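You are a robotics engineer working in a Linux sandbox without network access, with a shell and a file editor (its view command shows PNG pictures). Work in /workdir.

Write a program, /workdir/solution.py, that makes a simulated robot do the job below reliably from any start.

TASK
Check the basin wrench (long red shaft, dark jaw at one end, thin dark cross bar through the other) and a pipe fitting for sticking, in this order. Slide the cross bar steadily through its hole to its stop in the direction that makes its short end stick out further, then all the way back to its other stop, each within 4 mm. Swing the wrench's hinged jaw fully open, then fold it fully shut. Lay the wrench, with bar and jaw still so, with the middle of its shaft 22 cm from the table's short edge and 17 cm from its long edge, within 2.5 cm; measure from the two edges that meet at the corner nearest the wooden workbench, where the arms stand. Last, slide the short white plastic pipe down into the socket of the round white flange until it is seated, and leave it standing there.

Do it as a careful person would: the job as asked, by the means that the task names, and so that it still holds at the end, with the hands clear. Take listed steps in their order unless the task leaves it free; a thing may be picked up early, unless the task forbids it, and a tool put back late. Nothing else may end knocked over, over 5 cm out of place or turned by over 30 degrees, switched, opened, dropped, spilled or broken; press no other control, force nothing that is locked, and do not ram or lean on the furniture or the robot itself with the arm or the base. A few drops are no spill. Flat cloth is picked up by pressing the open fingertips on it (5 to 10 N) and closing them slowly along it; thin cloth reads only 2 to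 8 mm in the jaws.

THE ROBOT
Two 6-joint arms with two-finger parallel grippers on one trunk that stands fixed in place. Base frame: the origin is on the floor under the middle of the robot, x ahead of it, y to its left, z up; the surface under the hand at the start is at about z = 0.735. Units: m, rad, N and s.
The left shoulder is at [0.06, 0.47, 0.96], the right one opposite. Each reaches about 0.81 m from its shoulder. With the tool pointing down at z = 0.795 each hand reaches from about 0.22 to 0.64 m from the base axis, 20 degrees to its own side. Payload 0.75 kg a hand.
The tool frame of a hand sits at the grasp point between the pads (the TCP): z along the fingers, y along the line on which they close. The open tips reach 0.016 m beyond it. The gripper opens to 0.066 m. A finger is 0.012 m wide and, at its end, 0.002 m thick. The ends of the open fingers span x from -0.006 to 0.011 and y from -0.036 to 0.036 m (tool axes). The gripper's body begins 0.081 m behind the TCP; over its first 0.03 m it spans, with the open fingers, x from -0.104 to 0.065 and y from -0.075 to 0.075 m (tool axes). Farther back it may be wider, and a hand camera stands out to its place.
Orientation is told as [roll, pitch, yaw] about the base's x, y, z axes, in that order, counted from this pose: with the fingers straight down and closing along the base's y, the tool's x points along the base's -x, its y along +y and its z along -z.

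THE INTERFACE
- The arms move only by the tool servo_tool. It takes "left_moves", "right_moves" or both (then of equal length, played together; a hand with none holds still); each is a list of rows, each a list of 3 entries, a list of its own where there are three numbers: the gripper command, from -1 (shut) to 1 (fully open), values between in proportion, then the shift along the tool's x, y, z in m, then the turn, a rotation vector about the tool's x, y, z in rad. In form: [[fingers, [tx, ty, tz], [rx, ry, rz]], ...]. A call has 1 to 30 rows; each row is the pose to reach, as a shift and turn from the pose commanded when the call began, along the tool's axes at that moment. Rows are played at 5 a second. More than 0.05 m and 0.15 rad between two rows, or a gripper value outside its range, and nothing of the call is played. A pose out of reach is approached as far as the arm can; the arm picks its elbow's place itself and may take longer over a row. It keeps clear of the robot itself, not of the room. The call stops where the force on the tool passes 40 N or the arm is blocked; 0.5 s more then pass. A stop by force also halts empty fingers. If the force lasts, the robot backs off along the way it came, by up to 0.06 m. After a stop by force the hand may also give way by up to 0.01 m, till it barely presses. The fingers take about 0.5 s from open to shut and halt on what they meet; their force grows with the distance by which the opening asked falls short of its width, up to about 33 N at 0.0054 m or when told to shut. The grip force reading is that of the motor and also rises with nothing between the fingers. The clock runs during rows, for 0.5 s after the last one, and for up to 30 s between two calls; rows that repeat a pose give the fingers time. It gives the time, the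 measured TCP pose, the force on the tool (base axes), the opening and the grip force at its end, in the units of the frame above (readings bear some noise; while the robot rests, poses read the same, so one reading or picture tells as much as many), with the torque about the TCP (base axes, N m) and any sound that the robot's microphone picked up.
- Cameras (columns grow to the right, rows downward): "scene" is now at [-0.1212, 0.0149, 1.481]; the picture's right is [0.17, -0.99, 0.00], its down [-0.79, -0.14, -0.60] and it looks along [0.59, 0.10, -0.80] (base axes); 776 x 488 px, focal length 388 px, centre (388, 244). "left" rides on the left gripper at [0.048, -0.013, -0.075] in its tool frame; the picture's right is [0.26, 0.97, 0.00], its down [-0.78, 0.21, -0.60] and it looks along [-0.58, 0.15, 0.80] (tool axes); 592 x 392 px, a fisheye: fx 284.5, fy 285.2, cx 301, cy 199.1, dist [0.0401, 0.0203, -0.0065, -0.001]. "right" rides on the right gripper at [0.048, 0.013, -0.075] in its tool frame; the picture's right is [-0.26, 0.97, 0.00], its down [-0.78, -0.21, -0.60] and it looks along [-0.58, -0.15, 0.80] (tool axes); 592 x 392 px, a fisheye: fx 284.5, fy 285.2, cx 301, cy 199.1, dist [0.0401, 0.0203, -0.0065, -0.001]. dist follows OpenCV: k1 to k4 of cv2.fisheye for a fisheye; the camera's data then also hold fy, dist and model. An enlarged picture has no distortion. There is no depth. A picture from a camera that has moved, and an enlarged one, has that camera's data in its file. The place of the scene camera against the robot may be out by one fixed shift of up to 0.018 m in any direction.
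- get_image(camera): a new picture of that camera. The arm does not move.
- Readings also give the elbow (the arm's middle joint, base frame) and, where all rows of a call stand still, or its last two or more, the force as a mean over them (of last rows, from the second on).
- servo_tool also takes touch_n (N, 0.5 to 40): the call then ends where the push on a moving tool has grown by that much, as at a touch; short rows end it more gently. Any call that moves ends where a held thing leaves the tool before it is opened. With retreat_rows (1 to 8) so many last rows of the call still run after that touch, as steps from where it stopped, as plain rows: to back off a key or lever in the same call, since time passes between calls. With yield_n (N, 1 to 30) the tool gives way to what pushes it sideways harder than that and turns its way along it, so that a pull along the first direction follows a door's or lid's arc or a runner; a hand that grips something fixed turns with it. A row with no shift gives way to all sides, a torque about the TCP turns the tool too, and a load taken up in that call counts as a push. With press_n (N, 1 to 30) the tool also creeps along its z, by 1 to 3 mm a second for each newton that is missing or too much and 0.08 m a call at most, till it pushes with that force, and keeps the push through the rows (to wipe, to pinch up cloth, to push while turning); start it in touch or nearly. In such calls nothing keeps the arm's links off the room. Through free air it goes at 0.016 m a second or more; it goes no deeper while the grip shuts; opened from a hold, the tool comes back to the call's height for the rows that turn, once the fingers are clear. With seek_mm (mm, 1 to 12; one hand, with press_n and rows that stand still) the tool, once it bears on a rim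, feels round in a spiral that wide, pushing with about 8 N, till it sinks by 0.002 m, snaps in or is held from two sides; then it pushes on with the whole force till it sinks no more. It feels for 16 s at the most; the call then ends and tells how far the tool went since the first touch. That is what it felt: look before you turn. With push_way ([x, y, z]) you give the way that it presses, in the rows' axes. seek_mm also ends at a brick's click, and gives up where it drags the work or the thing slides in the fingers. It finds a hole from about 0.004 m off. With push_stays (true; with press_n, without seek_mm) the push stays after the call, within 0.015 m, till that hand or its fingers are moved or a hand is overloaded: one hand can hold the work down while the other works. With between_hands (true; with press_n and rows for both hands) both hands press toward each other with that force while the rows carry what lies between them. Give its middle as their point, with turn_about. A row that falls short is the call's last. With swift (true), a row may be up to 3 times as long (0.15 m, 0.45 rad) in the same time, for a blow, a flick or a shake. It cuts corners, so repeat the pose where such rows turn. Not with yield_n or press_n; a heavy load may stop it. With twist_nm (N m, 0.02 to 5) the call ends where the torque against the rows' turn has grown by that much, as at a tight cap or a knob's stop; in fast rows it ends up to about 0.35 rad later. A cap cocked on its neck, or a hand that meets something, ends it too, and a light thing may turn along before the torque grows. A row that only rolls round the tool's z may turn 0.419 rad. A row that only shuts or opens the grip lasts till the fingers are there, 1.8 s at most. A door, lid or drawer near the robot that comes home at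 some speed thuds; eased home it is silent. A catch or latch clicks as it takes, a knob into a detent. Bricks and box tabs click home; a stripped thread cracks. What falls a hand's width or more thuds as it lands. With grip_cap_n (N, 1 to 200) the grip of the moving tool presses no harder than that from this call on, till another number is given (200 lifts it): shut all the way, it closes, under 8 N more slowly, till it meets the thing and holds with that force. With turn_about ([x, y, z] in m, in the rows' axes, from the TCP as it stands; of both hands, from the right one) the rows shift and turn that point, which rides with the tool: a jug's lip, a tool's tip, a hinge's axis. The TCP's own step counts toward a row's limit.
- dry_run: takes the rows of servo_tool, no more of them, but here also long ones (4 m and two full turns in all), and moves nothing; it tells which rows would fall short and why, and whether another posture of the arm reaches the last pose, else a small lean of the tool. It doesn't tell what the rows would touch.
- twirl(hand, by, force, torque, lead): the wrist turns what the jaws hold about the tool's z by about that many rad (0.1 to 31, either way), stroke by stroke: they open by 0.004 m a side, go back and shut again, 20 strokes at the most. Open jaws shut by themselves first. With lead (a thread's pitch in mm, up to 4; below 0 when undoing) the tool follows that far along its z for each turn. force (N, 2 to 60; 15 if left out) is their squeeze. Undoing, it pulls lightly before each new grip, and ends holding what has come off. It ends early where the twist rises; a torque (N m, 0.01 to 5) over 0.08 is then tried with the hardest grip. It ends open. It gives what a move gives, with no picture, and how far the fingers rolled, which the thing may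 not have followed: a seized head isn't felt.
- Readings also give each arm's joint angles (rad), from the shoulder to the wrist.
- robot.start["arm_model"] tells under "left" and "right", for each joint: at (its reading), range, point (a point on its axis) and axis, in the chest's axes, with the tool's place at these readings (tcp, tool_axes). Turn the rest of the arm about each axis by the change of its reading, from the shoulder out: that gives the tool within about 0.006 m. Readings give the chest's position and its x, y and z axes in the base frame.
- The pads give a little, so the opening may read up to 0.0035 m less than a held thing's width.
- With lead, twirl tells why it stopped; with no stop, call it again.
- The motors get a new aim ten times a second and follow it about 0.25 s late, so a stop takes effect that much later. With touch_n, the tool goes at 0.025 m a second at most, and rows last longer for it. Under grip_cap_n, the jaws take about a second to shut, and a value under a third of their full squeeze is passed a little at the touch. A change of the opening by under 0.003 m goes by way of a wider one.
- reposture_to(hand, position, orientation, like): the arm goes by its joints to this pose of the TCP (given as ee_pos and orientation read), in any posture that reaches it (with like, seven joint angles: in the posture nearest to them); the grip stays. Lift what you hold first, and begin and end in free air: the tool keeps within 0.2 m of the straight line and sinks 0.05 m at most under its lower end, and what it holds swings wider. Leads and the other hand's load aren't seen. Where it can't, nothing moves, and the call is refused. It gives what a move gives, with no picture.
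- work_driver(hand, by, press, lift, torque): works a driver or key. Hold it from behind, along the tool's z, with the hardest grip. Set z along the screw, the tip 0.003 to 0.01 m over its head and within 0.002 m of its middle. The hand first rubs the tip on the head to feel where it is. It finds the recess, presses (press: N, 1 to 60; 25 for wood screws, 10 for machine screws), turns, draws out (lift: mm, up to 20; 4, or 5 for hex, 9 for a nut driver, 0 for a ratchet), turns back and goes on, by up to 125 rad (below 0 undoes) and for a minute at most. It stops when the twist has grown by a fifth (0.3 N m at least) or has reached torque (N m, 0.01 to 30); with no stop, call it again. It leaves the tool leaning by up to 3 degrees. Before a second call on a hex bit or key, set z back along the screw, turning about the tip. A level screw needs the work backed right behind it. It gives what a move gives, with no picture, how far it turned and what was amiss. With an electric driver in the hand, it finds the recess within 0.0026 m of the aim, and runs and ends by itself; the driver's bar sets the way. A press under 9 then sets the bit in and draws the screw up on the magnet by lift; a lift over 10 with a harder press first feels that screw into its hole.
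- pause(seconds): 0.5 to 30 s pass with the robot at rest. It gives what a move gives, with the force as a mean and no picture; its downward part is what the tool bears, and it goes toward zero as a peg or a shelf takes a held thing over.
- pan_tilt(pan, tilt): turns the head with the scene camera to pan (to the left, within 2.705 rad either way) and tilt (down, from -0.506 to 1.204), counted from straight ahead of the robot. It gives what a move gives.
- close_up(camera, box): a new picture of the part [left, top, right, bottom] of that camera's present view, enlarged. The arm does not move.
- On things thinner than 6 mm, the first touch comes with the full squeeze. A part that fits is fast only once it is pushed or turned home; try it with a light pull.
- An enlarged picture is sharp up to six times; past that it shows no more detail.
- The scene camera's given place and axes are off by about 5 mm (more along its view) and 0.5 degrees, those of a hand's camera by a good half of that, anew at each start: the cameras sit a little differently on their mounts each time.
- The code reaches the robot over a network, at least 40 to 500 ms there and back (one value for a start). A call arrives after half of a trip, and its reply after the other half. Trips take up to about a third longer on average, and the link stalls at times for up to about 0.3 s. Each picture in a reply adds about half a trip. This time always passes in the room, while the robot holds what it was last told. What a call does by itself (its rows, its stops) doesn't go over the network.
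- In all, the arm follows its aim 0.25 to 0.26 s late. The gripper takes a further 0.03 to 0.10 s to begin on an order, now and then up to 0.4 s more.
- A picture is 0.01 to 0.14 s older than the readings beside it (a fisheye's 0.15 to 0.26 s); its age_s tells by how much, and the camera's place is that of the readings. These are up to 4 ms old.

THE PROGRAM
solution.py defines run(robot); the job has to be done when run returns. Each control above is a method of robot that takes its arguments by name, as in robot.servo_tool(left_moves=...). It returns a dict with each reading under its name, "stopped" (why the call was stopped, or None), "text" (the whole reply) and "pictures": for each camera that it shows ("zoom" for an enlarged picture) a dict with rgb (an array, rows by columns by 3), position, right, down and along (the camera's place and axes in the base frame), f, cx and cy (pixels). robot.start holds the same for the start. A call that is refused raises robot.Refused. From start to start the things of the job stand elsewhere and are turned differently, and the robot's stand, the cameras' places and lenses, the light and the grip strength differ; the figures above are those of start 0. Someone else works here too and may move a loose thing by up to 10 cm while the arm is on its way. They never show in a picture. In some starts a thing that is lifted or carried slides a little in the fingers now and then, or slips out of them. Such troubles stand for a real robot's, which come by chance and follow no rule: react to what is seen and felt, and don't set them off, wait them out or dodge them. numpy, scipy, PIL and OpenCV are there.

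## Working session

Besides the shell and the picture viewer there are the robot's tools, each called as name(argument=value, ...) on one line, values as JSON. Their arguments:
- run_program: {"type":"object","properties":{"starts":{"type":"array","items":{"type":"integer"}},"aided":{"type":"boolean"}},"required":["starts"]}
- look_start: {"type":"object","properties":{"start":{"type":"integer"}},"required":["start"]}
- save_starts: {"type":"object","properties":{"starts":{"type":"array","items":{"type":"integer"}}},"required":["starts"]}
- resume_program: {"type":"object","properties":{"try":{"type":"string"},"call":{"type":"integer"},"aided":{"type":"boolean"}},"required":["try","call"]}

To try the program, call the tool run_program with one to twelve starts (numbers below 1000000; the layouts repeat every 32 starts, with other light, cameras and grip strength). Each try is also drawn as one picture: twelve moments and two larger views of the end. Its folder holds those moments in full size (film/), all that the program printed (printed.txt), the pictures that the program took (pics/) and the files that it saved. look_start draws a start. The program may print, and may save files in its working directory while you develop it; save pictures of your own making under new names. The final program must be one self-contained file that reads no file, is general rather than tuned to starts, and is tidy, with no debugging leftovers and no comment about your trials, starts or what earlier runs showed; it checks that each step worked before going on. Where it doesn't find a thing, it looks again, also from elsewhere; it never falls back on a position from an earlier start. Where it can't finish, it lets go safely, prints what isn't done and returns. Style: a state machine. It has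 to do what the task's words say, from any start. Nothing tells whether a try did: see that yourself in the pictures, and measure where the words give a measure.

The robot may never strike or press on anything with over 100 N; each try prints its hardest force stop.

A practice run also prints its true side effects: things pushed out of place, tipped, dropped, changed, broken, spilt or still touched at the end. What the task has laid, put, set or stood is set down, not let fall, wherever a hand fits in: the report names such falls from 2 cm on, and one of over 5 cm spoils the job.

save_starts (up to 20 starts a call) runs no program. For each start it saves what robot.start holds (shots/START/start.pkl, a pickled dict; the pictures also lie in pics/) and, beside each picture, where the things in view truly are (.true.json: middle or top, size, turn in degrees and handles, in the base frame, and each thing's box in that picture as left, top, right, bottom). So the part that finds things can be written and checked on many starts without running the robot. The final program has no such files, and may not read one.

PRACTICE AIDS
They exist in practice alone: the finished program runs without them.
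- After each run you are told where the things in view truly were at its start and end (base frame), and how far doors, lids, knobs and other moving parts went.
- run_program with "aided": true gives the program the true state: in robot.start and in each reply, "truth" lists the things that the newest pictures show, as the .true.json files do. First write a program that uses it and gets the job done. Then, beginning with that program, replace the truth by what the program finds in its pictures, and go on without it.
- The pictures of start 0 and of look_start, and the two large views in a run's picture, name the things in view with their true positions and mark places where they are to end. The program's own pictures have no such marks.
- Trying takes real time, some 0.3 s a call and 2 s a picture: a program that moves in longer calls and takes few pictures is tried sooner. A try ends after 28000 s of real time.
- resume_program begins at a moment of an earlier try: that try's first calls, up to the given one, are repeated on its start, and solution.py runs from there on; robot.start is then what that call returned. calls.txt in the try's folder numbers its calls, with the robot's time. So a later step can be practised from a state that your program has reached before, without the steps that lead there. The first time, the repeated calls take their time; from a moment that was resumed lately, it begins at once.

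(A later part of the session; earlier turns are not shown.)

```bash
cd /workdir; cat src/f_plan.py src/e_bench.py
```

```text
# ---------------------------------------------------------------- choosing grips and places

HOVER, LOW_LIFT, HIGH_LIFT = 0.055, 0.018, 0.046
TIP_FLOOR = TABLE + 0.0025
ENTRY_TILT = 0.25
HAND_DISCS = np.array([(x, y, -0.081) for x in np.linspace(-0.094, 0.055, 5) for y in np.linspace(-0.065, 0.065, 5)])

Grip = collections.namedtuple('Grip', 'point closing opening width floor leans rolls')
Plan = collections.namedtuple('Plan', 'cost arm thing part grip hold')
NO_PLAN = Plan(np.inf, *[None] * 5)

BAR_GRIPS = [Grip((-0.1206, -0.0225, -0.001), 0.1, 0.030, 0.0089, TIP_FLOOR + 0.001, (0, -0.15, 0.15), (0, -0.12, 0.12))]
JAW_GRIPS = [Grip((-0.001, -0.028, 0), 0, 0.044, 0.026, TIP_FLOOR + 0.001, (0, -0.2, 0.2, -0.4, 0.4), (0, -0.15, 0.15))]
SHAFT_GRIPS = [Grip((x, 0, 0), np.pi / 2, 0.030, 0.016, TIP_FLOOR - 0.0005, (0, -0.25, 0.25, -0.45, 0.45), (0,))
               for x in (0, -0.008, 0.008)]
BOSS_GRIPS = [Grip((0, 0, 0.022), closing, 0.05, 0.031, TABLE + 0.011, (0, -0.3, 0.3, -0.55, 0.55), (0,))
              for closing in np.arange(0, 3.1, np.pi / 6)]
PIPE_GRIPS = [Grip((0, 0, 0), np.pi / 2, 0.042, 0.0195, TIP_FLOOR - 0.0005, (0, -0.25, 0.25, -0.5, 0.5), (0, -0.15, 0.15))]
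SEATING_GRIPS = [PIPE_GRIPS[0]._replace(point=(x, 0, 0), leans=(-0.4, -0.55, -0.7)) for x in (-0.018, 0.018)]
CARRYING_GRIPS = {Wrench: SHAFT_GRIPS, Flange: BOSS_GRIPS, Pipe: PIPE_GRIPS}


def pinch(point, closing, lean, roll, grip):
    """The tool's pose with the point between the fingers and their lowest corner at the grip's floor."""
    R = turn(Z * (closing - np.pi / 2)) @ turn(X * roll) @ turn(Y * lean) @ DOWN
    lowest = min(R[2] @ [x, y * grip.opening / 2, 0] for x in (-0.005, 0.005) for y in (-1, 1))
    depth = (point[2] + lowest - grip.floor) / -R[2, 2]
    return frame(R, point - R @ [0.004, 0, TIP - depth])


def pinches(part, grip):
    """The ways to take a grip of a part that lies at this pose, each with a cost for its slant."""
    point = apply(part, grip.point)
    for flip, lean, roll in itertools.product((0, np.pi), grip.leans, grip.rolls):
        yield 0.6 * abs(lean) + 2.5 * abs(roll), pinch(point, yaw_of(part) + grip.closing + flip, lean, roll, grip)


def hand_discs(T, opening):
    """The room that the open fingers and the hand's body take."""
    fingers = [(0.003, side * (opening / 2 + out), z, radius) for side in (-1, 1)
               for out, z, radius in ((0.001, TIP, 0.005), (0.003, TIP - 0.008, 0.007), (0.006, TIP - 0.02, 0.01))]
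    discs = np.vstack([fingers, np.c_[HAND_DISCS, np.full(len(HAND_DISCS), 0.012)]])
    return np.c_[apply(T, discs[:, :3]), discs[:, 3]]


def raised(T, height):
    return shifted(T, Z * height)


def bar_stroke(x, T, slide):
    return between(T, shifted(T, turn(Z * x[3]) @ Y * (x[4] - slide)), 0.0018)


def jaw_stroke(x, T, angle):
    pivot = apply(flat_frame(*x[:4]), JAW_PIVOT)
    return [swung(T, pivot, Z * a) for a in np.linspace(0, angle - x[5], int(abs(angle - x[5]) / 0.05) + 2)[1:]]


def stand_gap(discs):
    return (discs[:, 0] - discs[:, 3]).min() - STAND_FRONT


def route(thing, target, n):
    """A thing's places on its way to a target. The way bows out where it would pass close by the robot's stand."""
    s = np.linspace(0, 1, n + 1)[1:]
    way = thing.x + np.outer(s, target - thing.x)
    if min(thing.x[0], target[0]) - thing.size < STAND_FRONT + 0.03:
        way[:, 0] += np.clip([0.03 - stand_gap(thing.discs(x)) for x in way], 0, 0.15 * np.minimum(s, 1 - s))
    return way


def carried(thing, target, T, step, angle):
    """The tool's poses that take a thing along its route, from a grip at T."""
    n = int(max(norm((target - thing.x)[:2]) / step, abs(target[3] - thing.x[3]) / angle)) + 1
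    return [flat_frame(*x[:4]) @ inv(thing.pose) @ T for x in route(thing, target, n)]


def upright(place, azimuth):
    """The pose of the pipe with its +x end down at a place."""
    R = turn(Z * azimuth)
    return frame(np.array([-Z, R @ Y, R @ X]).T, place + Z * PIPE_LENGTH / 2)


def heading(T):
    """The level way in which the fingers point."""
    return unit(T[:3, 2] * [1, 1, 0])


def past_socket(T):
    """The tool's pose, from the one T with the pipe seated, at which its camera sees the whole socket in front of the pipe."""
    return shifted(T, heading(T) * 0.022 + Z * 0.045)


def cheapest(options, rough, *finer, most=250):
    """The option with the least sum of costs, and that sum. The finer costs are reckoned only while an option may still win."""
    best, least = None, np.inf
    for cost, option in sorted(((rough(option), option) for option in options), key=first_of)[:most]:
        for more in finer:
            if cost < least - 0.05:
                cost += more(option)
            else:
                break
        else:
            if cost < least:
                best, least = option, cost
    return least, best


class Planner:
    """Weighs arms, grips and places. A cost under 1 is easy; over 2, something is in the way or hard to reach."""

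    def __init__(self, bench, arms):
        self.bench, self.arms = bench, arms
        self.tried, self.blocked = [], []

    def grudge(self, arm, T):
        return sum(other is arm and norm(gap(T, F) * [10, 10, 10, 1, 1, 1]) < 0.2 for other, F in self.tried) * 0.6

    def plan(self, thing, x, body, grips, motion, more=None):
        """The best arm and grip for a motion, which gives the tool's poses that follow the pose of the grip.
        A further cost may be given as a function of the arm and that pose."""
        part = thing.poses(x)[body]

        def reach(option):
            arm, grip, _, T = option
            poses = motion(T)
            return arm.cost([raised(T, HOVER), T] + poses + [raised(poses[-1], HOVER)]) + self.grudge(arm, T)

        def room(option):
            _, grip, _, T = option
            return self.bench.crowding(np.vstack([hand_discs(P, grip.opening) for P in [T] + motion(T)]), thing)

        def rest(option):
            return more(option[0], option[3]) if more else 0.0

        options = [(arm, grip, slant + 0.03 * k, T) for k, grip in enumerate(grips) for slant, T in pinches(part, grip) for arm in self.arms]
        cost, option = cheapest(options, lambda option: option[2], reach, room, rest)
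        if option is None:
            return NO_PLAN
        arm, grip, _, T = option
        return Plan(cost, arm, thing, body, grip, inv(part) @ T)

    def sliding(self, x, slide):
        wrench = self.bench.wrench
        plan = self.plan(wrench, x, 1, BAR_GRIPS, lambda T: bar_stroke(x, T, slide)[-1:])
        swept = wrench.discs(np.r_[x[:4], slide, x[5]], top=False)[len(wrench.room[0]):-len(wrench.room[2])]
        return plan._replace(cost=plan.cost + 0.5 * self.bench.crowding(swept, wrench))

    def swinging(self, x, angle):
        return self.plan(self.bench.wrench, x, 2, JAW_GRIPS, lambda T: jaw_stroke(x, T, angle)[::-6][::-1])

    def lifting(self, x):
        wrench = self.bench.wrench
        return self.plan(wrench, x, 0, SHAFT_GRIPS[:1], lambda T: [T], lambda arm, T: 2.5 * (not arm.can_carry([T, raised(T, LOW_LIFT)], wrench.weight)))

    def passages(self, thing, target):
        """The costs and heights for taking a thing past all that lies on its way to a place, the best first. At no height it is drawn."""
        way = np.vstack([thing.discs(x, top=False) for x in route(thing, target, 11)])
        stand = nearness((stand_gap(way) - 0.004) / 2)
        return sorted((extra + self.bench.crowding(way + [0, 0, lift - 0.008, 0], thing) + self.blocked.count((thing, lift)), lift)
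                      for lift, extra in ((LOW_LIFT, 0.2 * stand), (HIGH_LIFT, 0.6 + stand), (0, 1.0)))

    def passage(self, thing, target, passages, arm, T):
        """The best of these passages that an arm has the strength for, from a grip at T."""
        way = [T] + carried(thing, target, T, 0.05, 0.3)
        return next((cost, lift) for cost, lift in passages if not lift or arm.can_carry([T] + [raised(P, lift) for P in way], thing.weight))

    def carrying(self, thing, target):
        """The plan for carrying a thing; its cost leaves out that of the best passage."""
        passages = self.passages(thing, target)
        return self.plan(thing, thing.x, 0, CARRYING_GRIPS[type(thing)], lambda T: carried(thing, target, T, 0.15, 0.8),
                         lambda arm, T: self.passage(thing, target, passages, arm, T)[0] - passages[0][0])

    def seat(self, arm, hold):
        """The cost and the tool's pose for seating the pipe, with the tool at this pose in the pipe's frame."""
        bench, seat = self.bench, self.bench.flange.x[:3] + Z * PLATE_TOP

        def reach(T):
            tilted = raised(swung(T, seat, np.cross(Z, heading(T)) * ENTRY_TILT), BOSS_TOP)
            return arm.cost([past_socket(T), tilted, T, T @ frame(p=-Z * 0.04)])

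        down = np.eye(4) if hold[0, 2] > 0 else flat_frame(0, 0, 0, np.pi)
        poses = [upright(seat, a) @ down @ hold for a in np.arange(-np.pi, np.pi, 0.17)]
        return cheapest(poses, lambda T: abs(wrap(np.arctan2(T[1, 2], T[0, 2]) - arm.azimuth(T[:3, 3]))) * 0.2,
                        lambda T: 2 * nearness((apply(T, HAND_BODY)[:, 2].min() - TABLE - 0.008) / 4),
                        reach, lambda T: bench.crowding(hand_discs(T, 0.03), bench.pipe), most=16)

    def seating_cost(self):
        """A function that gives the plan for seating the pipe from a place."""
        known = {}

        def seating(x):
            def afterwards(arm, T):
                hold = inv(flat_frame(*x[:4])) @ T
                key = arm.side, round(abs(hold[0, 2]), 2), round(hold[0, 3] * np.sign(hold[0, 2]), 2)
                if key not in known:
                    known[key] = self.seat(arm, hold)[0]
                return known[key]

            return self.plan(self.bench.pipe, x, 0, SEATING_GRIPS, lambda T: [T], afterwards)

        return seating

    def places(self, thing, middle, radius, step, swing):
        s = np.arange(-(radius // step), radius // step + 1) * step
        turns = np.arange(-(swing // 0.2), swing // 0.2 + 1) * 0.2
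        return [np.r_[middle[:2] + (dx, dy), thing.x[2], thing.x[3] + a, thing.x[4:]]
                for dx, dy, a in itertools.product(s, s, turns) if np.hypot(dx, dy) <= radius]

    def effort(self, thing, x):
        return 2 * norm((x - thing.x)[:2]) + 0.2 * abs(x[3] - thing.x[3])

    def free_place(self, thing, options, avoid, *finer, but=(), margin=0.006):
        """The cost and the best of these places to carry a thing to, clear of all else and of the discs to avoid."""
        bench = self.bench

        def rough(x):
            discs = thing.discs(x, top=False) + [0, 0, 0, margin]
            return self.effort(thing, x) + bench.exposure(discs) + bench.crowding(discs, thing, *but) + nearness(disc_gap(discs, avoid))

        return cheapest(options, rough, lambda x: self.passages(thing, x)[0][0], *finer, lambda x: self.carrying(thing, x).cost)

    def berth(self, flange_home):
        """How the wrench is to lie at the goal. Being in the way counts against the pipe's and the flange's present places."""
        bench = self.bench
        wrench, pipe, flange = bench.wrench, bench.pipe, bench.flange

        def rough(x):
            discs = wrench.discs(x, top=False)
            in_way = disc_gap(discs, flange.discs())
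            shift = max(0.0, PLATE_RADIUS + 0.008 - (norm(discs[:, :2] - flange_home[:2]) - discs[:, 3]).min())
            return (self.effort(wrench, x) + (norm(x[:2] - bench.goal[:2]) / 0.012) ** 2 + 0.1 * bench.exposure(discs)
                    + nearness(bench.clutter_gap(discs)) + min(1.0, nearness(disc_gap(discs, pipe.discs()) - 0.006))
                    + min(nearness(in_way - 0.002), 1 + (shift / 0.032) ** 4))

        def reach(x):
            move, passages = flat_frame(*x[:4]) @ inv(wrench.pose), self.passages(wrench, x)
            ways = [(slant, arm, T) for slant, T in pinches(wrench.pose, SHAFT_GRIPS[0]) for arm in self.arms]
            return cheapest(ways, first_of, lambda way: way[1].cost([way[2], move @ way[2]]),
                            lambda way: self.passage(wrench, x, passages, *way[1:])[0])[0]

        return cheapest(self.places(wrench, bench.goal, 0.0121, 0.004, 1.3), rough, reach)


# ---------------------------------------------------------------- the table as the scene camera sees it

GOAL_FROM_EDGES = np.array([0.22, 0.17])
MAP_MIDDLE, MAP_CELLS, MAP_CELL = np.array([0.45, 0.0]), 330, 0.002
LOW_CLUTTER, TALL_CLUTTER = 0.025, 0.06


def signed_distance(mask):
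    mask = mask.astype(np.uint8)
    return (cv2.distanceTransform(1 - mask, cv2.DIST_L2, 5) - cv2.distanceTransform(mask, cv2.DIST_L2, 5)) * MAP_CELL


class Bench:
    """The table, the job's things on it, and a map of all else that lies there."""

    def __init__(self, robot):
        self.robot = robot
        self.table, self.wrench, self.pipe, self.flange = Table(), Wrench(), Pipe(), Flange()
        self.things = [self.wrench, self.flange, self.pipe]
        self.whole = self.middles = self.goal = self.clutter = None
        self.lift = 0.0

    def look(self, middle=None, half=0.0):
        size = self.robot.start['pictures']['scene']['rgb'].shape[1::-1]
        box = [0, 0, *size]
        if middle is not None:
            uv = self.whole.project(np.c_[middle[:2] + TABLE_CORNERS * half, np.full(4, TABLE)])
            box = np.r_[np.clip(uv.min(0), 0, np.subtract(size, 60)), np.clip(uv.max(0), 60, size)].round().astype(int).tolist()
        view = View(self.robot.close_up(camera='scene', box=box)['pictures']['zoom'])
        view.pose = shifted(view.told, Z * self.lift)
        view.blind = view.hit(view.pixels(), STAND_TOP)[..., 0] < STAND_FRONT + 0.005
        return view

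    def tiles(self):
        return [self.look(middle, (0.25, 0.3)) for middle in self.middles]

    def find_table(self, pan):
        def before_robot(places, yaws):
            return places[..., 0] - TABLE_HALF[0] * abs(np.cos(yaws)) - TABLE_HALF[1] * abs(np.sin(yaws)) > -0.1

        self.robot.pan_tilt(pan=pan, tilt=0.85)
        self.middles = [turn(Z * pan) @ [0.43, y, 0] for y in (0, -0.3, 0.3)]
        self.whole = self.look()
        found = self.table.sightings([self.whole], np.array([0.6, 0]), 0.8, allowed=before_robot)
        if not found or found[0][1].support() < 0.4:
            raise Trouble('the table is not found')
        self.table.x = found[0][1].x

    def find_goal(self, tiles):
        """Corrects the camera's height by the wrench's length, then measures off the goal from the corner nearest the robot."""
        wrench, table = self.wrench, self.table
        view = self.look(wrench.x, wrench.size + 0.01)
        pixel, trials = view.project(wrench.x[:3]), []
        for lift in np.arange(-0.03, 0.031, 0.004):
            view.pose = shifted(view.told, Z * lift)
            for _, fit in wrench.sightings([view], view.hit(pixel, wrench.x[2]), 0.015, 0.03, count=2)[:1]:
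                fit = wrench.refined([view], fit)
                trials.append((fit.support(), lift, fit.x))
        support, lift, x = max(trials, key=first_of, default=(0, None, None))
        if support < wrench.least_support:
            raise Trouble('the wrench is unclear')
        view.pose = shifted(view.told, Z * lift)
        fit = Fit([view], wrench.bodies, wrench.poses, x, np.r_[0.01, 0.01, 0.005, wrench.spread[3:]], (0.002, 0.001))
        self.lift, wrench.x = lift + x[2] - fit.x[2], np.r_[fit.x[:2], x[2], fit.x[3:]]
        for view in [self.whole] + tiles:
            view.pose = shifted(view.told, Z * self.lift)
        table.x = table.fit([self.whole] + tiles, table.x).x
        corner = min(TABLE_CORNERS, key=lambda c: norm(apply(table.pose, [*c * TABLE_HALF, 0])[:2]))
        self.goal = apply(table.pose, [*corner * (TABLE_HALF - GOAL_FROM_EDGES), 0])
        log('table', table.x.round(4), round(float(fit.support()), 2), 'lift', round(self.lift, 4), 'goal', self.goal.round(4))  # dev

    def on_table(self, places, yaws):
        return self.table.inside(places) > 0

    def confirm(self, thing):
        """Tells whether a close picture shows the thing at its last known place."""
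        return thing.placed and thing.track([self.look(thing.x, thing.size + 0.01)])

    def find(self, thing, views, middles, radius):
        """Searches pictures for a thing, and takes the best place that it was not shown to be away from."""
        found = [(score, fit, view) for view, middle in zip(views, middles)
                 for score, fit in thing.sightings([view], middle, radius, allowed=self.on_table)]
        log('   find', thing.name, [(round(float(s), 2), round(float(f.support()), 2), f.x[:2].round(3).tolist()) for s, f, _ in sorted(found, key=first_of, reverse=True)[:5]])  # dev
        for score, fit, view in sorted(found, key=first_of, reverse=True):
            if score > thing.least_score and fit.support() > thing.least_support and not thing.refuted(fit.x):
                thing.adopt([view], fit)
                thing.placed = True
                return True
        return False

    def map_clutter(self, views):
        """Maps the distance to whatever else lies on the table, and to the big dark things, which are tall.
        A clear wrapping shows only as a slight dimming round its contents."""
        size = 2 * MAP_CELLS + 1
        busy, dim, dark, own, shade = np.zeros((5, size, size), np.uint8)
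        for view in views:
            rgb, shown = view.from_above(MAP_MIDDLE, MAP_CELLS, MAP_CELL, TABLE)
            L = (np.log(rgb + 6.0) - np.log(view.white + 6.0)).astype(np.float32)
            light = L.mean(2)
            sharp = np.abs(light - cv2.GaussianBlur(light, (0, 0), 1.5)) > 0.09
            busy |= shown & (sharp | (np.ptp(L, axis=2) > 0.6) | (light < -1.7))
            dim |= shown & (np.abs(light - cv2.dilate(cv2.blur(light, (5, 5)), np.ones((41, 41))) + 0.32) < 0.17)
            dark |= shown & (light < -1.0)
        for x, y, top, radius in np.vstack([thing.discs() for thing in self.things]):
            for point in views[0].hit(views[0].project([[x, y, TABLE], [x, y, top]]), TABLE):
                cv2.circle(own, self.cells(point).tolist(), int((radius + 0.009) / MAP_CELL), 1, -1)
                cv2.circle(shade, self.cells(point).tolist(), int((radius + 0.008 + 0.7 * (top - TABLE)) / MAP_CELL), 1, -1)
        s = np.arange(-MAP_CELLS, MAP_CELLS + 1) * MAP_CELL
        busy &= self.table.inside(np.dstack(np.meshgrid(s, s)) + MAP_MIDDLE) > 0.022
        _, patches, stats, _ = cv2.connectedComponentsWithStats(cv2.morphologyEx(busy * (1 - shade), cv2.MORPH_CLOSE, np.ones((5, 5))))
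        low = (stats[:, cv2.CC_STAT_AREA] > 25)[patches] & (patches > 0)
        low |= (signed_distance(low) < 0.014) & (busy > own)
        low |= (signed_distance(low) < 0.026) & (cv2.morphologyEx(dim, cv2.MORPH_OPEN, np.ones((4, 4))) > shade)
        tall = cv2.blur((dark * low).astype(np.float32), (31, 31)) > 0.5
        self.clutter = [(signed_distance(low) + 0.003, LOW_CLUTTER), (signed_distance(tall), TALL_CLUTTER)]

    def cells(self, points):
        return np.clip(np.round((points[..., :2] - MAP_MIDDLE) / MAP_CELL).astype(int) + MAP_CELLS, 0, 2 * MAP_CELLS)

    def clutter_gap(self, discs):
        """How far discs (x, y, the height of their bottom, radius) keep from the clutter."""
        c, r = self.cells(discs).T
        return min(np.maximum(distance[r, c] - discs[:, 3], discs[:, 2] - TABLE - top).min() for distance, top in self.clutter)

    def crowding(self, discs, *but):
        """Grows as discs near the clutter or the job's things."""
        others = np.vstack([np.zeros((0, 4))] + [thing.discs() for thing in self.things if thing not in but])
        return 0.5 * nearness(self.clutter_gap(discs)) + nearness(disc_gap(discs, others))

    def exposure(self, discs):
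        """Grows as a thing nears the table's rim or goes out of sight behind the robot's stand."""
        rim = (self.table.inside(discs) - discs[:, 3]).min()
        return nearness((rim - 0.01) / 4) + 0.3 * nearness((discs[:, 0].min() - STAND_FRONT - 0.02) / 4)


def disc_gap(discs, others):
    apart = norm(discs[:, None, :2] - others[:, :2]) - discs[:, None, 3] - others[:, 3]
    return np.maximum(apart, discs[:, None, 2] - others[:, 2]).min(initial=1.0)


def nearness(distance):
    return max(0.0, 1 - distance / 0.006) ** 2
```

```bash
cd /workdir; cat src/c_arm.py src/z_dev.py
```

```text
# ---------------------------------------------------------------- the arms

JOINTS = [0, 1, 3, 4, 5, 6]
OPEN = 0.066
TIP = 0.016
FINGERTIPS = np.array([[0.004, -OPEN / 2, TIP], [0.004, OPEN / 2, TIP]])
WEDGE = np.array([(0.0086, 0, TIP), (-0.0012, 0, TIP), (0.0086, 0.0014, TIP), (0.0133, 0.002, -0.008),
                  (0.0133, 0.0124, -0.008), (-0.0093, 0.002, -0.008), (-0.0093, 0.0124, -0.008)])
KNUCKLE = np.array([(x, y, -0.04) for x in (-0.019, 0.019) for y in (0.004, 0.03)])
FINGERS = [[((WEDGE + Y * OPEN / 2) * [1, side, 1], DARK, 0.0005) for side in (-1, 1)]]
HAND_BODY = np.array([(x, y, z) for x in (-0.104, -0.02, 0.065) for y in (-0.075, 0, 0.075) for z in (-0.081, -0.125)]
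                     + [(x, y, -0.23) for x in (-0.05, 0.05) for y in (-0.05, 0.05)])
STAND_FRONT, STAND_TOP = 0.17, 0.835
SHOULDER_STRENGTH = 17.2
TRUST = np.array([0.6, 0.6, 0.6, 0.3, 0.3, 0.3])


class Chain:
    """The kinematics of one arm."""

    def __init__(self, model, chest):
        self.at = np.array(model['at'])[JOINTS]
        self.range = np.array(model['range'])[JOINTS]
        self.points = apply(chest, np.array(model['point'])[JOINTS])
        self.axes = unit(np.array(model['axis'])[JOINTS]) @ chest[:3, :3].T
        self.tool = chest @ frame(nearest_rotation(np.array(model['tool_axes']).T), model['tcp'])
        T, J, points = self.forward(np.zeros(6))
        self.home = T, points, J[3:].T

    def forward(self, q):
        """The tool's pose, the Jacobian and the joints' places."""
        T = np.eye(4)
        points, axes = np.empty((2, 6, 3))
        for j, (a, p, d) in enumerate(zip(self.axes, self.points, q - self.at)):
            points[j], axes[j] = T[:3, :3] @ p + T[:3, 3], T[:3, :3] @ a
            R = turn(a * d)
            T = T @ frame(R, p - R @ p)
        T = T @ self.tool
        return T, np.vstack([np.cross(axes, T[:3, 3] - points).T, axes.T]), points

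    def pose(self, q):
        return self.forward(q)[0]

    def posture(self, T):
        """The joint angles that reach T with the elbow up and the wrist bent forward, or None."""
        home, points, axes = self.home
        shoulder, out = points[1], np.cross(axes[1], Z)
        upper, fore = points[2] - shoulder, points[4] - points[2]
        wrist = apply(T @ inv(home), points[4]) - shoulder
        a, b, c = norm(upper), norm(fore), norm(wrist)
        if not abs(a - b) < c < a + b:
            return None
        lean = np.arctan2(norm(wrist[:2]), wrist[2])
        q1 = np.arctan2(np.cross(out, wrist) @ axes[0], out @ wrist)
        q2 = lean - np.arccos((a * a + c * c - b * b) / (2 * a * c)) - np.arctan2(upper @ out, upper[2])
        q3 = lean + np.arccos((b * b + c * c - a * a) / (2 * b * c)) - np.arctan2(fore @ out, fore[2]) - q2
        basis = np.array([axes[3], axes[4], np.cross(axes[3], axes[4])])
        M = basis @ (turn(axes[0] * q1) @ turn(axes[1] * (q2 + q3))).T @ T[:3, :3] @ home[:3, :3].T @ basis.T
        q4, q5 = np.arctan2(M[1, 0], -M[2, 0]), np.arctan2(np.hypot(M[1, 0], M[2, 0]), M[0, 0])
        q6 = np.arctan2(M[0, 1], M[0, 2]) * np.sign(axes[3] @ axes[5])
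        return np.array([q1, q2, q3, q4, q5, q6])

    def margin(self, q):
        return np.minimum(q - self.range[:, 0], self.range[:, 1] - q).min()


class Arm:
    """One arm. Poses are true ones: the joints' zero errors are taken out, and their friction is aimed past."""

    def __init__(self, robot, side):
        self.robot, self.side = robot, side
        start = robot.start
        chest = frame(nearest_rotation(np.array(start['chest axes']).T), start['chest position'])
        self.chain = Chain(start['arm_model'][side], chest)
        self.shoulder = self.chain.points[1]
        self.base, self.zero = np.eye(4), np.zeros(6)
        self.fingers, self.weight, self.strength = 1.0, 0.0, SHOULDER_STRENGTH
        self.read(start)
        self.mount = self.told_mount = inv(self.chain.pose(self.q)) @ View(start['pictures'][side]).told
        self.blind = None
        self.aim = self.q + self.lags(self.q).mean(0)

    def read(self, reply):
        side = self.side
        R = Rotation.from_euler('xyz', reply[side + '_orientation']).as_matrix() @ DOWN
        self.q = self.joints_at(frame(R, reply[side + '_ee_pos']), np.array(reply[side + '_joint angles'])[JOINTS])
        self.width = reply[side + '_grip_width']
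        self.stopped = reply.get('stopped')

    def joints_at(self, T, near):
        A, J, _ = self.chain.forward(near)
        weight = np.array([5.0, 5, 5, 1, 1, 1])
        J = J * weight[:, None]
        return near + np.linalg.solve(J.T @ J + 0.003 * np.eye(6), J.T @ (gap(A, T) * weight))

    @property
    def pose(self):
        return self.base @ self.chain.pose(self.q + self.zero)

    def azimuth(self, point):
        return np.arctan2(point[1] - self.shoulder[1], point[0] - self.shoulder[0])

    def lags(self, q):
        """How far the aim must lie from each joint to move it down, and to move it up its range."""
        T, J, points = self.chain.forward(q)
        reach = 0.5 * (norm((points[4] - points[1])[:2]) + norm((T[:3, 3] - points[1])[:2]))
        return np.array([[-0.003, -0.010 - 0.06 * reach, -0.0115, -0.0015, -0.003, -0.0015],
                         [0.003, 0.002, 0.001, 0.0015, 0.003, 0.0015]]) + np.outer([0.008, 0.003], J[2] * self.weight)

    def play(self, aims, fingers=None):
        """Sends joint aims as rows."""
        fingers = self.fingers if fingers is None else float(fingers)
        for k in range(0, len(aims), 30):
            back = inv(self.chain.pose(self.aim))
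            steps = [back @ self.chain.pose(a) for a in aims[k:k + 30]]
            rows = [[fingers, D[:3, 3].tolist(), rotvec(D[:3, :3]).tolist()] for D in steps]
            self.read(self.robot.servo_tool(**{self.side + '_moves': rows}))
            self.fingers, self.aim = fingers, aims[k + len(rows) - 1]
            if self.stopped:
                self.aim = self.q.copy()
                raise Trouble('the %s arm was stopped: %s' % (self.side, self.stopped))

    def run_joints(self, path, free=True):
        """Runs through true joint angles. In free air, where the arm ends tells where its aim lies."""
        aim, aims = self.aim, []
        held, way = self.q.copy(), np.zeros(6)
        for q in np.array(path) - self.zero:
            low, high = self.lags(q)
            moves = np.abs(q - held) > 0.001
            way = np.where(moves, np.sign(q - held), way)
            held = np.where(moves, q, held)
            target = np.where(moves, q + np.where(way > 0, high, low), aim)
            g = gap(self.chain.pose(aim), self.chain.pose(target))
            n = int(max(1, np.ceil(norm(g[:3]) / 0.045), np.ceil(norm(g[3:]) / 0.135)))
            aims += list(np.linspace(aim, target, n + 1)[1:])
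            aim = target
        before = self.q, self.aim  # dev
        self.play(aims + [aim])
        keep('move', [], side=self.side, q0=before[0], aim0=before[1], aims=np.array(aims), path=np.array(path) - self.zero, q=self.q, way=way, free=free, width=self.width)  # dev
        if free:
            low, high = self.lags(self.q)
            self.aim = self.aim + (way != 0) * TRUST * (self.q + np.where(way > 0, high, low) - self.aim)

    def relax(self):
        """Stops pushing on or holding up whatever the hand is at."""
        self.weight = 0.0
        self.play(list(np.linspace(self.aim, self.q + self.lags(self.q).mean(0), 3)[1:]))

    def room(self, T):
        """How far the hand's body keeps from the robot's stand and the arm's own foot."""
        points = apply(T, HAND_BODY)
        stand = np.maximum(points[:, 0] - STAND_FRONT, points[:, 2] - STAND_TOP)
        return min(stand.min(), norm((points - self.shoulder)[:, :2]).min() - 0.14)

    def strain(self, q):
        """Grows as a posture nears a joint's end, a straight elbow or wrist, or the stand; infinite where it is no good."""
        slack = np.array([(self.chain.margin(q - self.zero) - 0.03) / 0.25, (q[2] - 0.8) / 0.55,
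                          (q[4] - 0.2) / 0.35, (self.room(self.chain.pose(q)) - 0.003) / 0.02])
        return np.inf if slack.min() < 0 else (np.maximum(0, 1 - slack) ** 2).sum()

    def joint_path(self, poses, start=None):
        """True joint angles for poses in a row, or None if the arm cannot run through them. A joint may fall a little short at its end."""
        path, back, last = [], inv(self.base), start
        for T in poses:
            q = self.chain.posture(back @ T)
            if q is None:
                return None
            near = self.zero if last is None else last
            q = near + wrap(q - near)
            if self.chain.margin(q - self.zero) < -0.06 or (last is not None and np.abs(q - last).max() > 2.0):
                return None
            last = np.clip(q - self.zero, *(self.chain.range + [0.01, -0.01]).T) + self.zero
            path.append(last)
        return path

    def cost(self, poses):
        """How awkward it is to run through these poses; infinite if it cannot be done."""
        path = self.joint_path(poses)
        return np.inf if path is None else max(map(self.strain, path))

    def moment(self, q, weight):
        """The torque that the arm and its load put on the shoulder."""
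        T, _, points = self.chain.forward(q)
        return norm((np.array([points[2], points[4], T[:3, 3]]) - points[1])[:, :2]) @ [12, 18, 4.5 + weight]

    def can_carry(self, poses, weight):
        """Whether the shoulder is strong enough to rise wherever these poses ask it to."""
        path = self.joint_path(poses)
        return path is not None and all(b[1] >= a[1] or self.moment(a, weight) < self.strength for a, b in zip(path, path[1:]))

    def travel(self, T, height=0.06, load=np.zeros((0, 3))):
        """Goes to T by turning the joints evenly. On the way the shoulder lifts the hand and its load
        (points in the tool's frame) to a height above the table."""
        def clearance(q):
            pose = self.chain.pose(q)
            return np.array([apply(pose, np.vstack([FINGERTIPS, HAND_BODY, load]))[:, 2].min() - TABLE, self.room(pose)])

        goal = self.joint_path([T])
        if goal is None:
            raise Trouble('a pose is out of the %s arm\'s reach' % self.side)
        start, end = self.q + self.zero, goal[0]
        distance = max(norm(gap(self.pose, T)[:3]) / 0.033, norm(end - start) / 0.13)
        n = int(distance * (1.5 if len(load) else 1)) + 3
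        ease = (1 - np.cos(np.linspace(0, np.pi, n + 1)[1:])) / 4 + np.linspace(0, 0.5, n + 1)[1:]
        path = start + np.outer(ease, end - start)
        first, last = clearance(start), clearance(end)
        for i, q in enumerate(path[:-1], 1):
            least = np.min([[height, 0.035], first + 0.025 * i, last + 0.025 * (n - i)], 0)
            while (clearance(q) < least).any() and q[1] > -0.8:
                q[1] -= 0.005
        self.run_joints(path)

    def follow(self, poses, free=True):
        path = self.joint_path(poses, self.q + self.zero)
        if path is None:
            raise Trouble('a pose is out of the %s arm\'s reach' % self.side)
        self.run_joints(path, free)

    def go(self, T, step=0.015, free=True):
        self.follow(between(self.pose, T, step, step * 4 + 0.02), free)

    def grip(self, opening):
        """Sets the fingers; 0 shuts them hard."""
        self.play([self.aim] * 4, np.clip(2 * opening / OPEN - 1, -1, 1))

    def look(self, box=(60, 0, 540, 330)):
        view = View(self.robot.close_up(camera=self.side, box=list(box))['pictures']['zoom'])
        view.joints = self.joints_at(view.told @ inv(self.told_mount), self.q)
        self.place(view)
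        view.blind = self.blind if self.fingers > 0.9 else self.finger_mask(view)
        return view

    def place(self, view):
        view.pose = self.base @ self.chain.pose(view.joints + self.zero) @ self.mount

    def finger_mask(self, view):
        mask = np.zeros(view.rgb.shape[:2], np.uint8)
        for side in (-1, 1):
            corners = apply(view.pose @ inv(self.mount), (np.vstack([WEDGE, KNUCKLE]) + Y * self.width / 2) * [1, side, 1])
            cv2.fillConvexPoly(mask, cv2.convexHull(view.project(corners).astype(np.int32)), 1)
        dark = view.rgb.mean(2) < 0.35 * view.white.mean()
        return cv2.dilate(cv2.dilate(mask, np.ones((13, 13))) * dark, np.ones((7, 7))) > 0

    def viewpoint(self, target, distance, yaw=0.0, pitch=0.0, roll=0.0):
        """A good pose to look at a target from, near the one asked for, or None. The yaw counts from straight out."""
        options = []
        for lean, short in itertools.product((0, -0.15, 0.15, -0.3, -0.45), (0, 0.05, 0.1)):
            out = turn(Z * self.azimuth(target))
            R = out @ turn(Y * lean) @ turn(Z * yaw) @ turn(Y * pitch) @ turn(X * roll) @ DOWN
            sight = self.mount[:3, 3] + self.mount[:3, :3] @ unit([0, -0.35, 1]) * distance
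            T = frame(R, target - out @ X * short - R @ sight)
            if apply(T, np.vstack([FINGERTIPS, HAND_BODY]))[:, 2].min() > TABLE + 0.085:
                options.append((self.cost([T]) + 0.5 * abs(lean) + 3 * short, T))
        cost, T = min(options, key=first_of, default=(np.inf, None))
        return T if np.isfinite(cost) else None

    def calibrate(self, views):
        """Finds the joints' zero errors and the camera's seat from points that the views share. Tells whether it could."""
        grey = np.array([cv2.cvtColor(v.rgb, cv2.COLOR_RGB2GRAY) for v in views])
        dark = cv2.morphologyEx((grey.max(0) < 75).astype(np.uint8), cv2.MORPH_OPEN, np.ones((3, 3)))
        patches = cv2.connectedComponents(cv2.dilate(dark, np.ones((13, 13))))[1]
        self.blind = np.isin(patches, patches[-1]) & (patches > 0)
        sift, equalise = cv2.SIFT_create(1500, contrastThreshold=0.008), cv2.createCLAHE(3, (6, 6))
        found = [sift.detectAndCompute(equalise.apply(g), (~self.blind).astype(np.uint8)) for g in grey]
        pairs = []
        for i, j in itertools.combinations(range(len(views)), 2):
            a, b = shared_points(found[i], found[j], views[i])
            pairs += [(i, j, *u, *v) for u, v in zip(views[i].local_ray(a), views[j].local_ray(b))]
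        if len(pairs) < 200:
            return False
        pairs = np.array(pairs)
        first, second = pairs[:, :2].T.astype(int)
        tips = self.seen_fingertips(views)
        spread = np.array([0.001, 0.003, 0.01, 0.1, 0.1, 0.2, 0.004, 0.004, 0.004, 0.005, 0.005, 0.005])

        def misses(x):
            mount = nudged(self.told_mount, x[6:])
            T = np.array([self.chain.pose(v.joints + x[:6]) @ mount for v in views])
            a = np.einsum('nij,nj->ni', T[first, :3, :3], pairs[:, 2:5])
            b = np.einsum('nij,nj->ni', T[second, :3, :3], pairs[:, 5:8])
            stride = T[second, :3, 3] - T[first, :3, 3]
            na, nb = np.cross(stride, a), np.cross(stride, b)
            pixels = (na * b).sum(1) / np.hypot(norm(na), norm(nb)) * views[0].f
            pixels = np.sign(pixels) * softness * np.sqrt(np.log1p((pixels / softness) ** 2))
            seat = [] if tips is None else (apply(mount, tips) - FINGERTIPS).ravel() / 0.0003
            return np.r_[pixels, seat, 2 * x / spread]

        x = np.zeros(12)
        for softness in (20, 4, 1):
            fit = least_squares(misses, x, x_scale=spread)
            x = fit.x
        log('calibrated', self.side, len(views), len(pairs), tips is not None, np.degrees(x[:6]).round(2), (x[6:9] * 1000).round(1), np.degrees(x[9:]).round(2), np.median(np.abs(fit.fun)).round(2))  # dev
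        if tips is None or np.median(np.abs(fit.fun)) > 0.5:
            return False
        self.base, self.zero, self.mount = np.eye(4), x[:6], nudged(self.told_mount, x[6:])
        for view in views:
            view.blind = self.blind
            self.place(view)
        return True

    def seen_fingertips(self, views):
        """The open fingertips in the camera's frame, from each pixel's brightest moment; None if they are unclear."""
        view = copy.copy(views[0])
        view.rgb = np.max([v.rgb for v in views], 0)
        view.pose, view.features = self.told_mount, None
        view.blind = np.min([norm(view.pixels() - uv) for uv in view.project(FINGERTIPS)], 0) > view.f / 6

        def poses(x):
            return [frame(turn(Z * x[3]), x[:3])]

        fit = Fit([view], FINGERS, poses, np.zeros(4), [0.005, 0.005, 0.005, 0.007], (0.012, 0.006, 0.003, 0.001))
        return view.local(apply(poses(fit.x)[0], FINGERTIPS)) if fit.support() > 0.7 else None


def shared_points(first, second, view):
    """The pixels of two pictures that show the same points."""
    none = np.zeros((2, 0, 2))
    if min(len(first[0]), len(second[0])) < 15:
        return none
    good = [a for a, b in cv2.BFMatcher().knnMatch(first[1], second[1], k=2) if a.distance < 0.75 * b.distance]
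    if len(good) < 15:
        return none
    a = np.array([first[0][m.queryIdx].pt for m in good])
    b = np.array([second[0][m.trainIdx].pt for m in good])
    K = np.array([[view.f, 0, view.centre[0]], [0, view.f, view.centre[1]], [0, 0, 1]])
    ok = cv2.findEssentialMat(a, b, K, cv2.RANSAC, 0.999, 0.8)[1]
    if ok is None or ok.sum() < 12:
        return none
    keep = np.flatnonzero(ok)[::max(1, int(ok.sum()) // 80)]
    return a[keep], b[keep]


import pickle
np.set_printoptions(suppress=True, linewidth=200)
import builtins
def log(*a):
    if OUT: builtins.print(*a, file=OUT[0], flush=True)
    else: builtins.print(*a)
def print(*a, **kw):
    builtins.print(*a, **kw)
    if OUT: log(*a)
OUT = []
def truth(reply, name):
    for t in reply.get('truth', []):
        if t['name'] == name: return t
class Spy:
    def __init__(s, robot): s.r = robot; s.start = robot.start; s.Refused = robot.Refused; s.n = 0; s.last = robot.start; s.f = open('trace.txt', 'w'); OUT[:] = [open('out.txt', 'w')]
    def __getattr__(s, name):
        def call(**kw):
            r = getattr(s.r, name)(**kw); s.n += 1; s.last = r; report(s)
            side = 'left' if 'left_moves' in kw or kw.get('hand') == 'left' else 'right'
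            opts = {k: (np.degrees(v).round().astype(int).tolist() if k == 'like' else v) for k, v in kw.items() if not k.endswith('_moves') and k not in ('position', 'orientation')}
            extra = [l for l in r['text'].split('\n') if not l.startswith(('t:', 'left_', 'right_', 'chest', 'head', 'left joints', 'right joints'))]
            s.f.write(f"{s.n} {name} {opts} t={r.get('t')} " + (f"{side} p={r[side+'_ee_pos']} o={r[side+'_orientation']} F={r[side+'_force']} T={r[side+'_ft_torque']} w={r[side+'_grip_width']} g={r[side+'_grasp_force']} " if 'left_ee_pos' in r else '') + ' | '.join(extra)[:400] + '\n'); s.f.flush()
            return r
        return call
def state(reply):
    w, b, j = (truth(reply, n) for n in ('basin wrench', 'wrench cross bar', 'wrench jaw'))
    return f"W {w and (w['centre'], w['yaw'], w['tilt'])} bar {b and b['now']} jaw {j and j['now']}"

SEEN = {}
KEPT = []
def report(robot):
    for t in robot.last.get('truth', []): SEEN[t['name']] = t
    if not SEEN: return ''
    now = {t['name'] for t in robot.last.get('truth', [])}
    def g(n, f): return (f(SEEN[n]) + ('' if n in now else '?')) if n in SEEN else '-'
    pose = lambda t: '%d,%d,%d y%d t%d' % (*[round(c * 1000) for c in t['centre']], t['yaw'], t['tilt'])
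    return ' | '.join(['W ' + g('basin wrench', pose), g('wrench cross bar', lambda t: str(t['now'])), g('wrench jaw', lambda t: str(t['now'])),
                       'P ' + g('white pipe stub', pose), 'F ' + g('socket flange', pose)])
def meta(view):
    d = {k: v for k, v in view.__dict__.items() if k not in ('rgb', 'features', 'blind')}
    d['blind'] = None if view.blind is None else np.packbits(view.blind)
    d['sum'] = int(view.rgb.astype(np.int64).sum())
    return d
def keep(kind, views, **kw):
    KEPT.append({'kind': kind, 'views': [meta(v) for v in views], 'truth': copy.deepcopy(SEEN), **copy.deepcopy(kw)})
def save_kept():
    pickle.dump(KEPT, open('log.pkl', 'wb'))
import os
class Pk(pickle.Pickler):
    def persistent_id(s, o):
        if isinstance(o, Spy): return 'robot'
        if isinstance(o, type) and globals().get(o.__name__) is o and o.__module__ == Job.__module__: return 'c:' + o.__name__
class Unpk(pickle.Unpickler):
    def persistent_load(s, p): return s.robot if p == 'robot' else globals()[p[2:]]
def checkpoint(job, name, **kw):
    if 'truth' not in job.robot.start or name in ('set_up', 'calibrate', 'recover'): return
    job.bench.whole.features = None
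    with open('ck_%03d_%s.pkl' % (job.robot.n, name), 'wb') as f:
        Pk(f).dump({'job': job, 'name': name, 'n': job.robot.n, 'start': job.robot.start, 'seen': SEEN, **kw})
def restore(robot, path):
    u = Unpk(open(path, 'rb')); u.robot = robot; D = u.load()
    robot.n, robot.start = D['n'], D['start']; SEEN.update(D['seen'])
    return D
```

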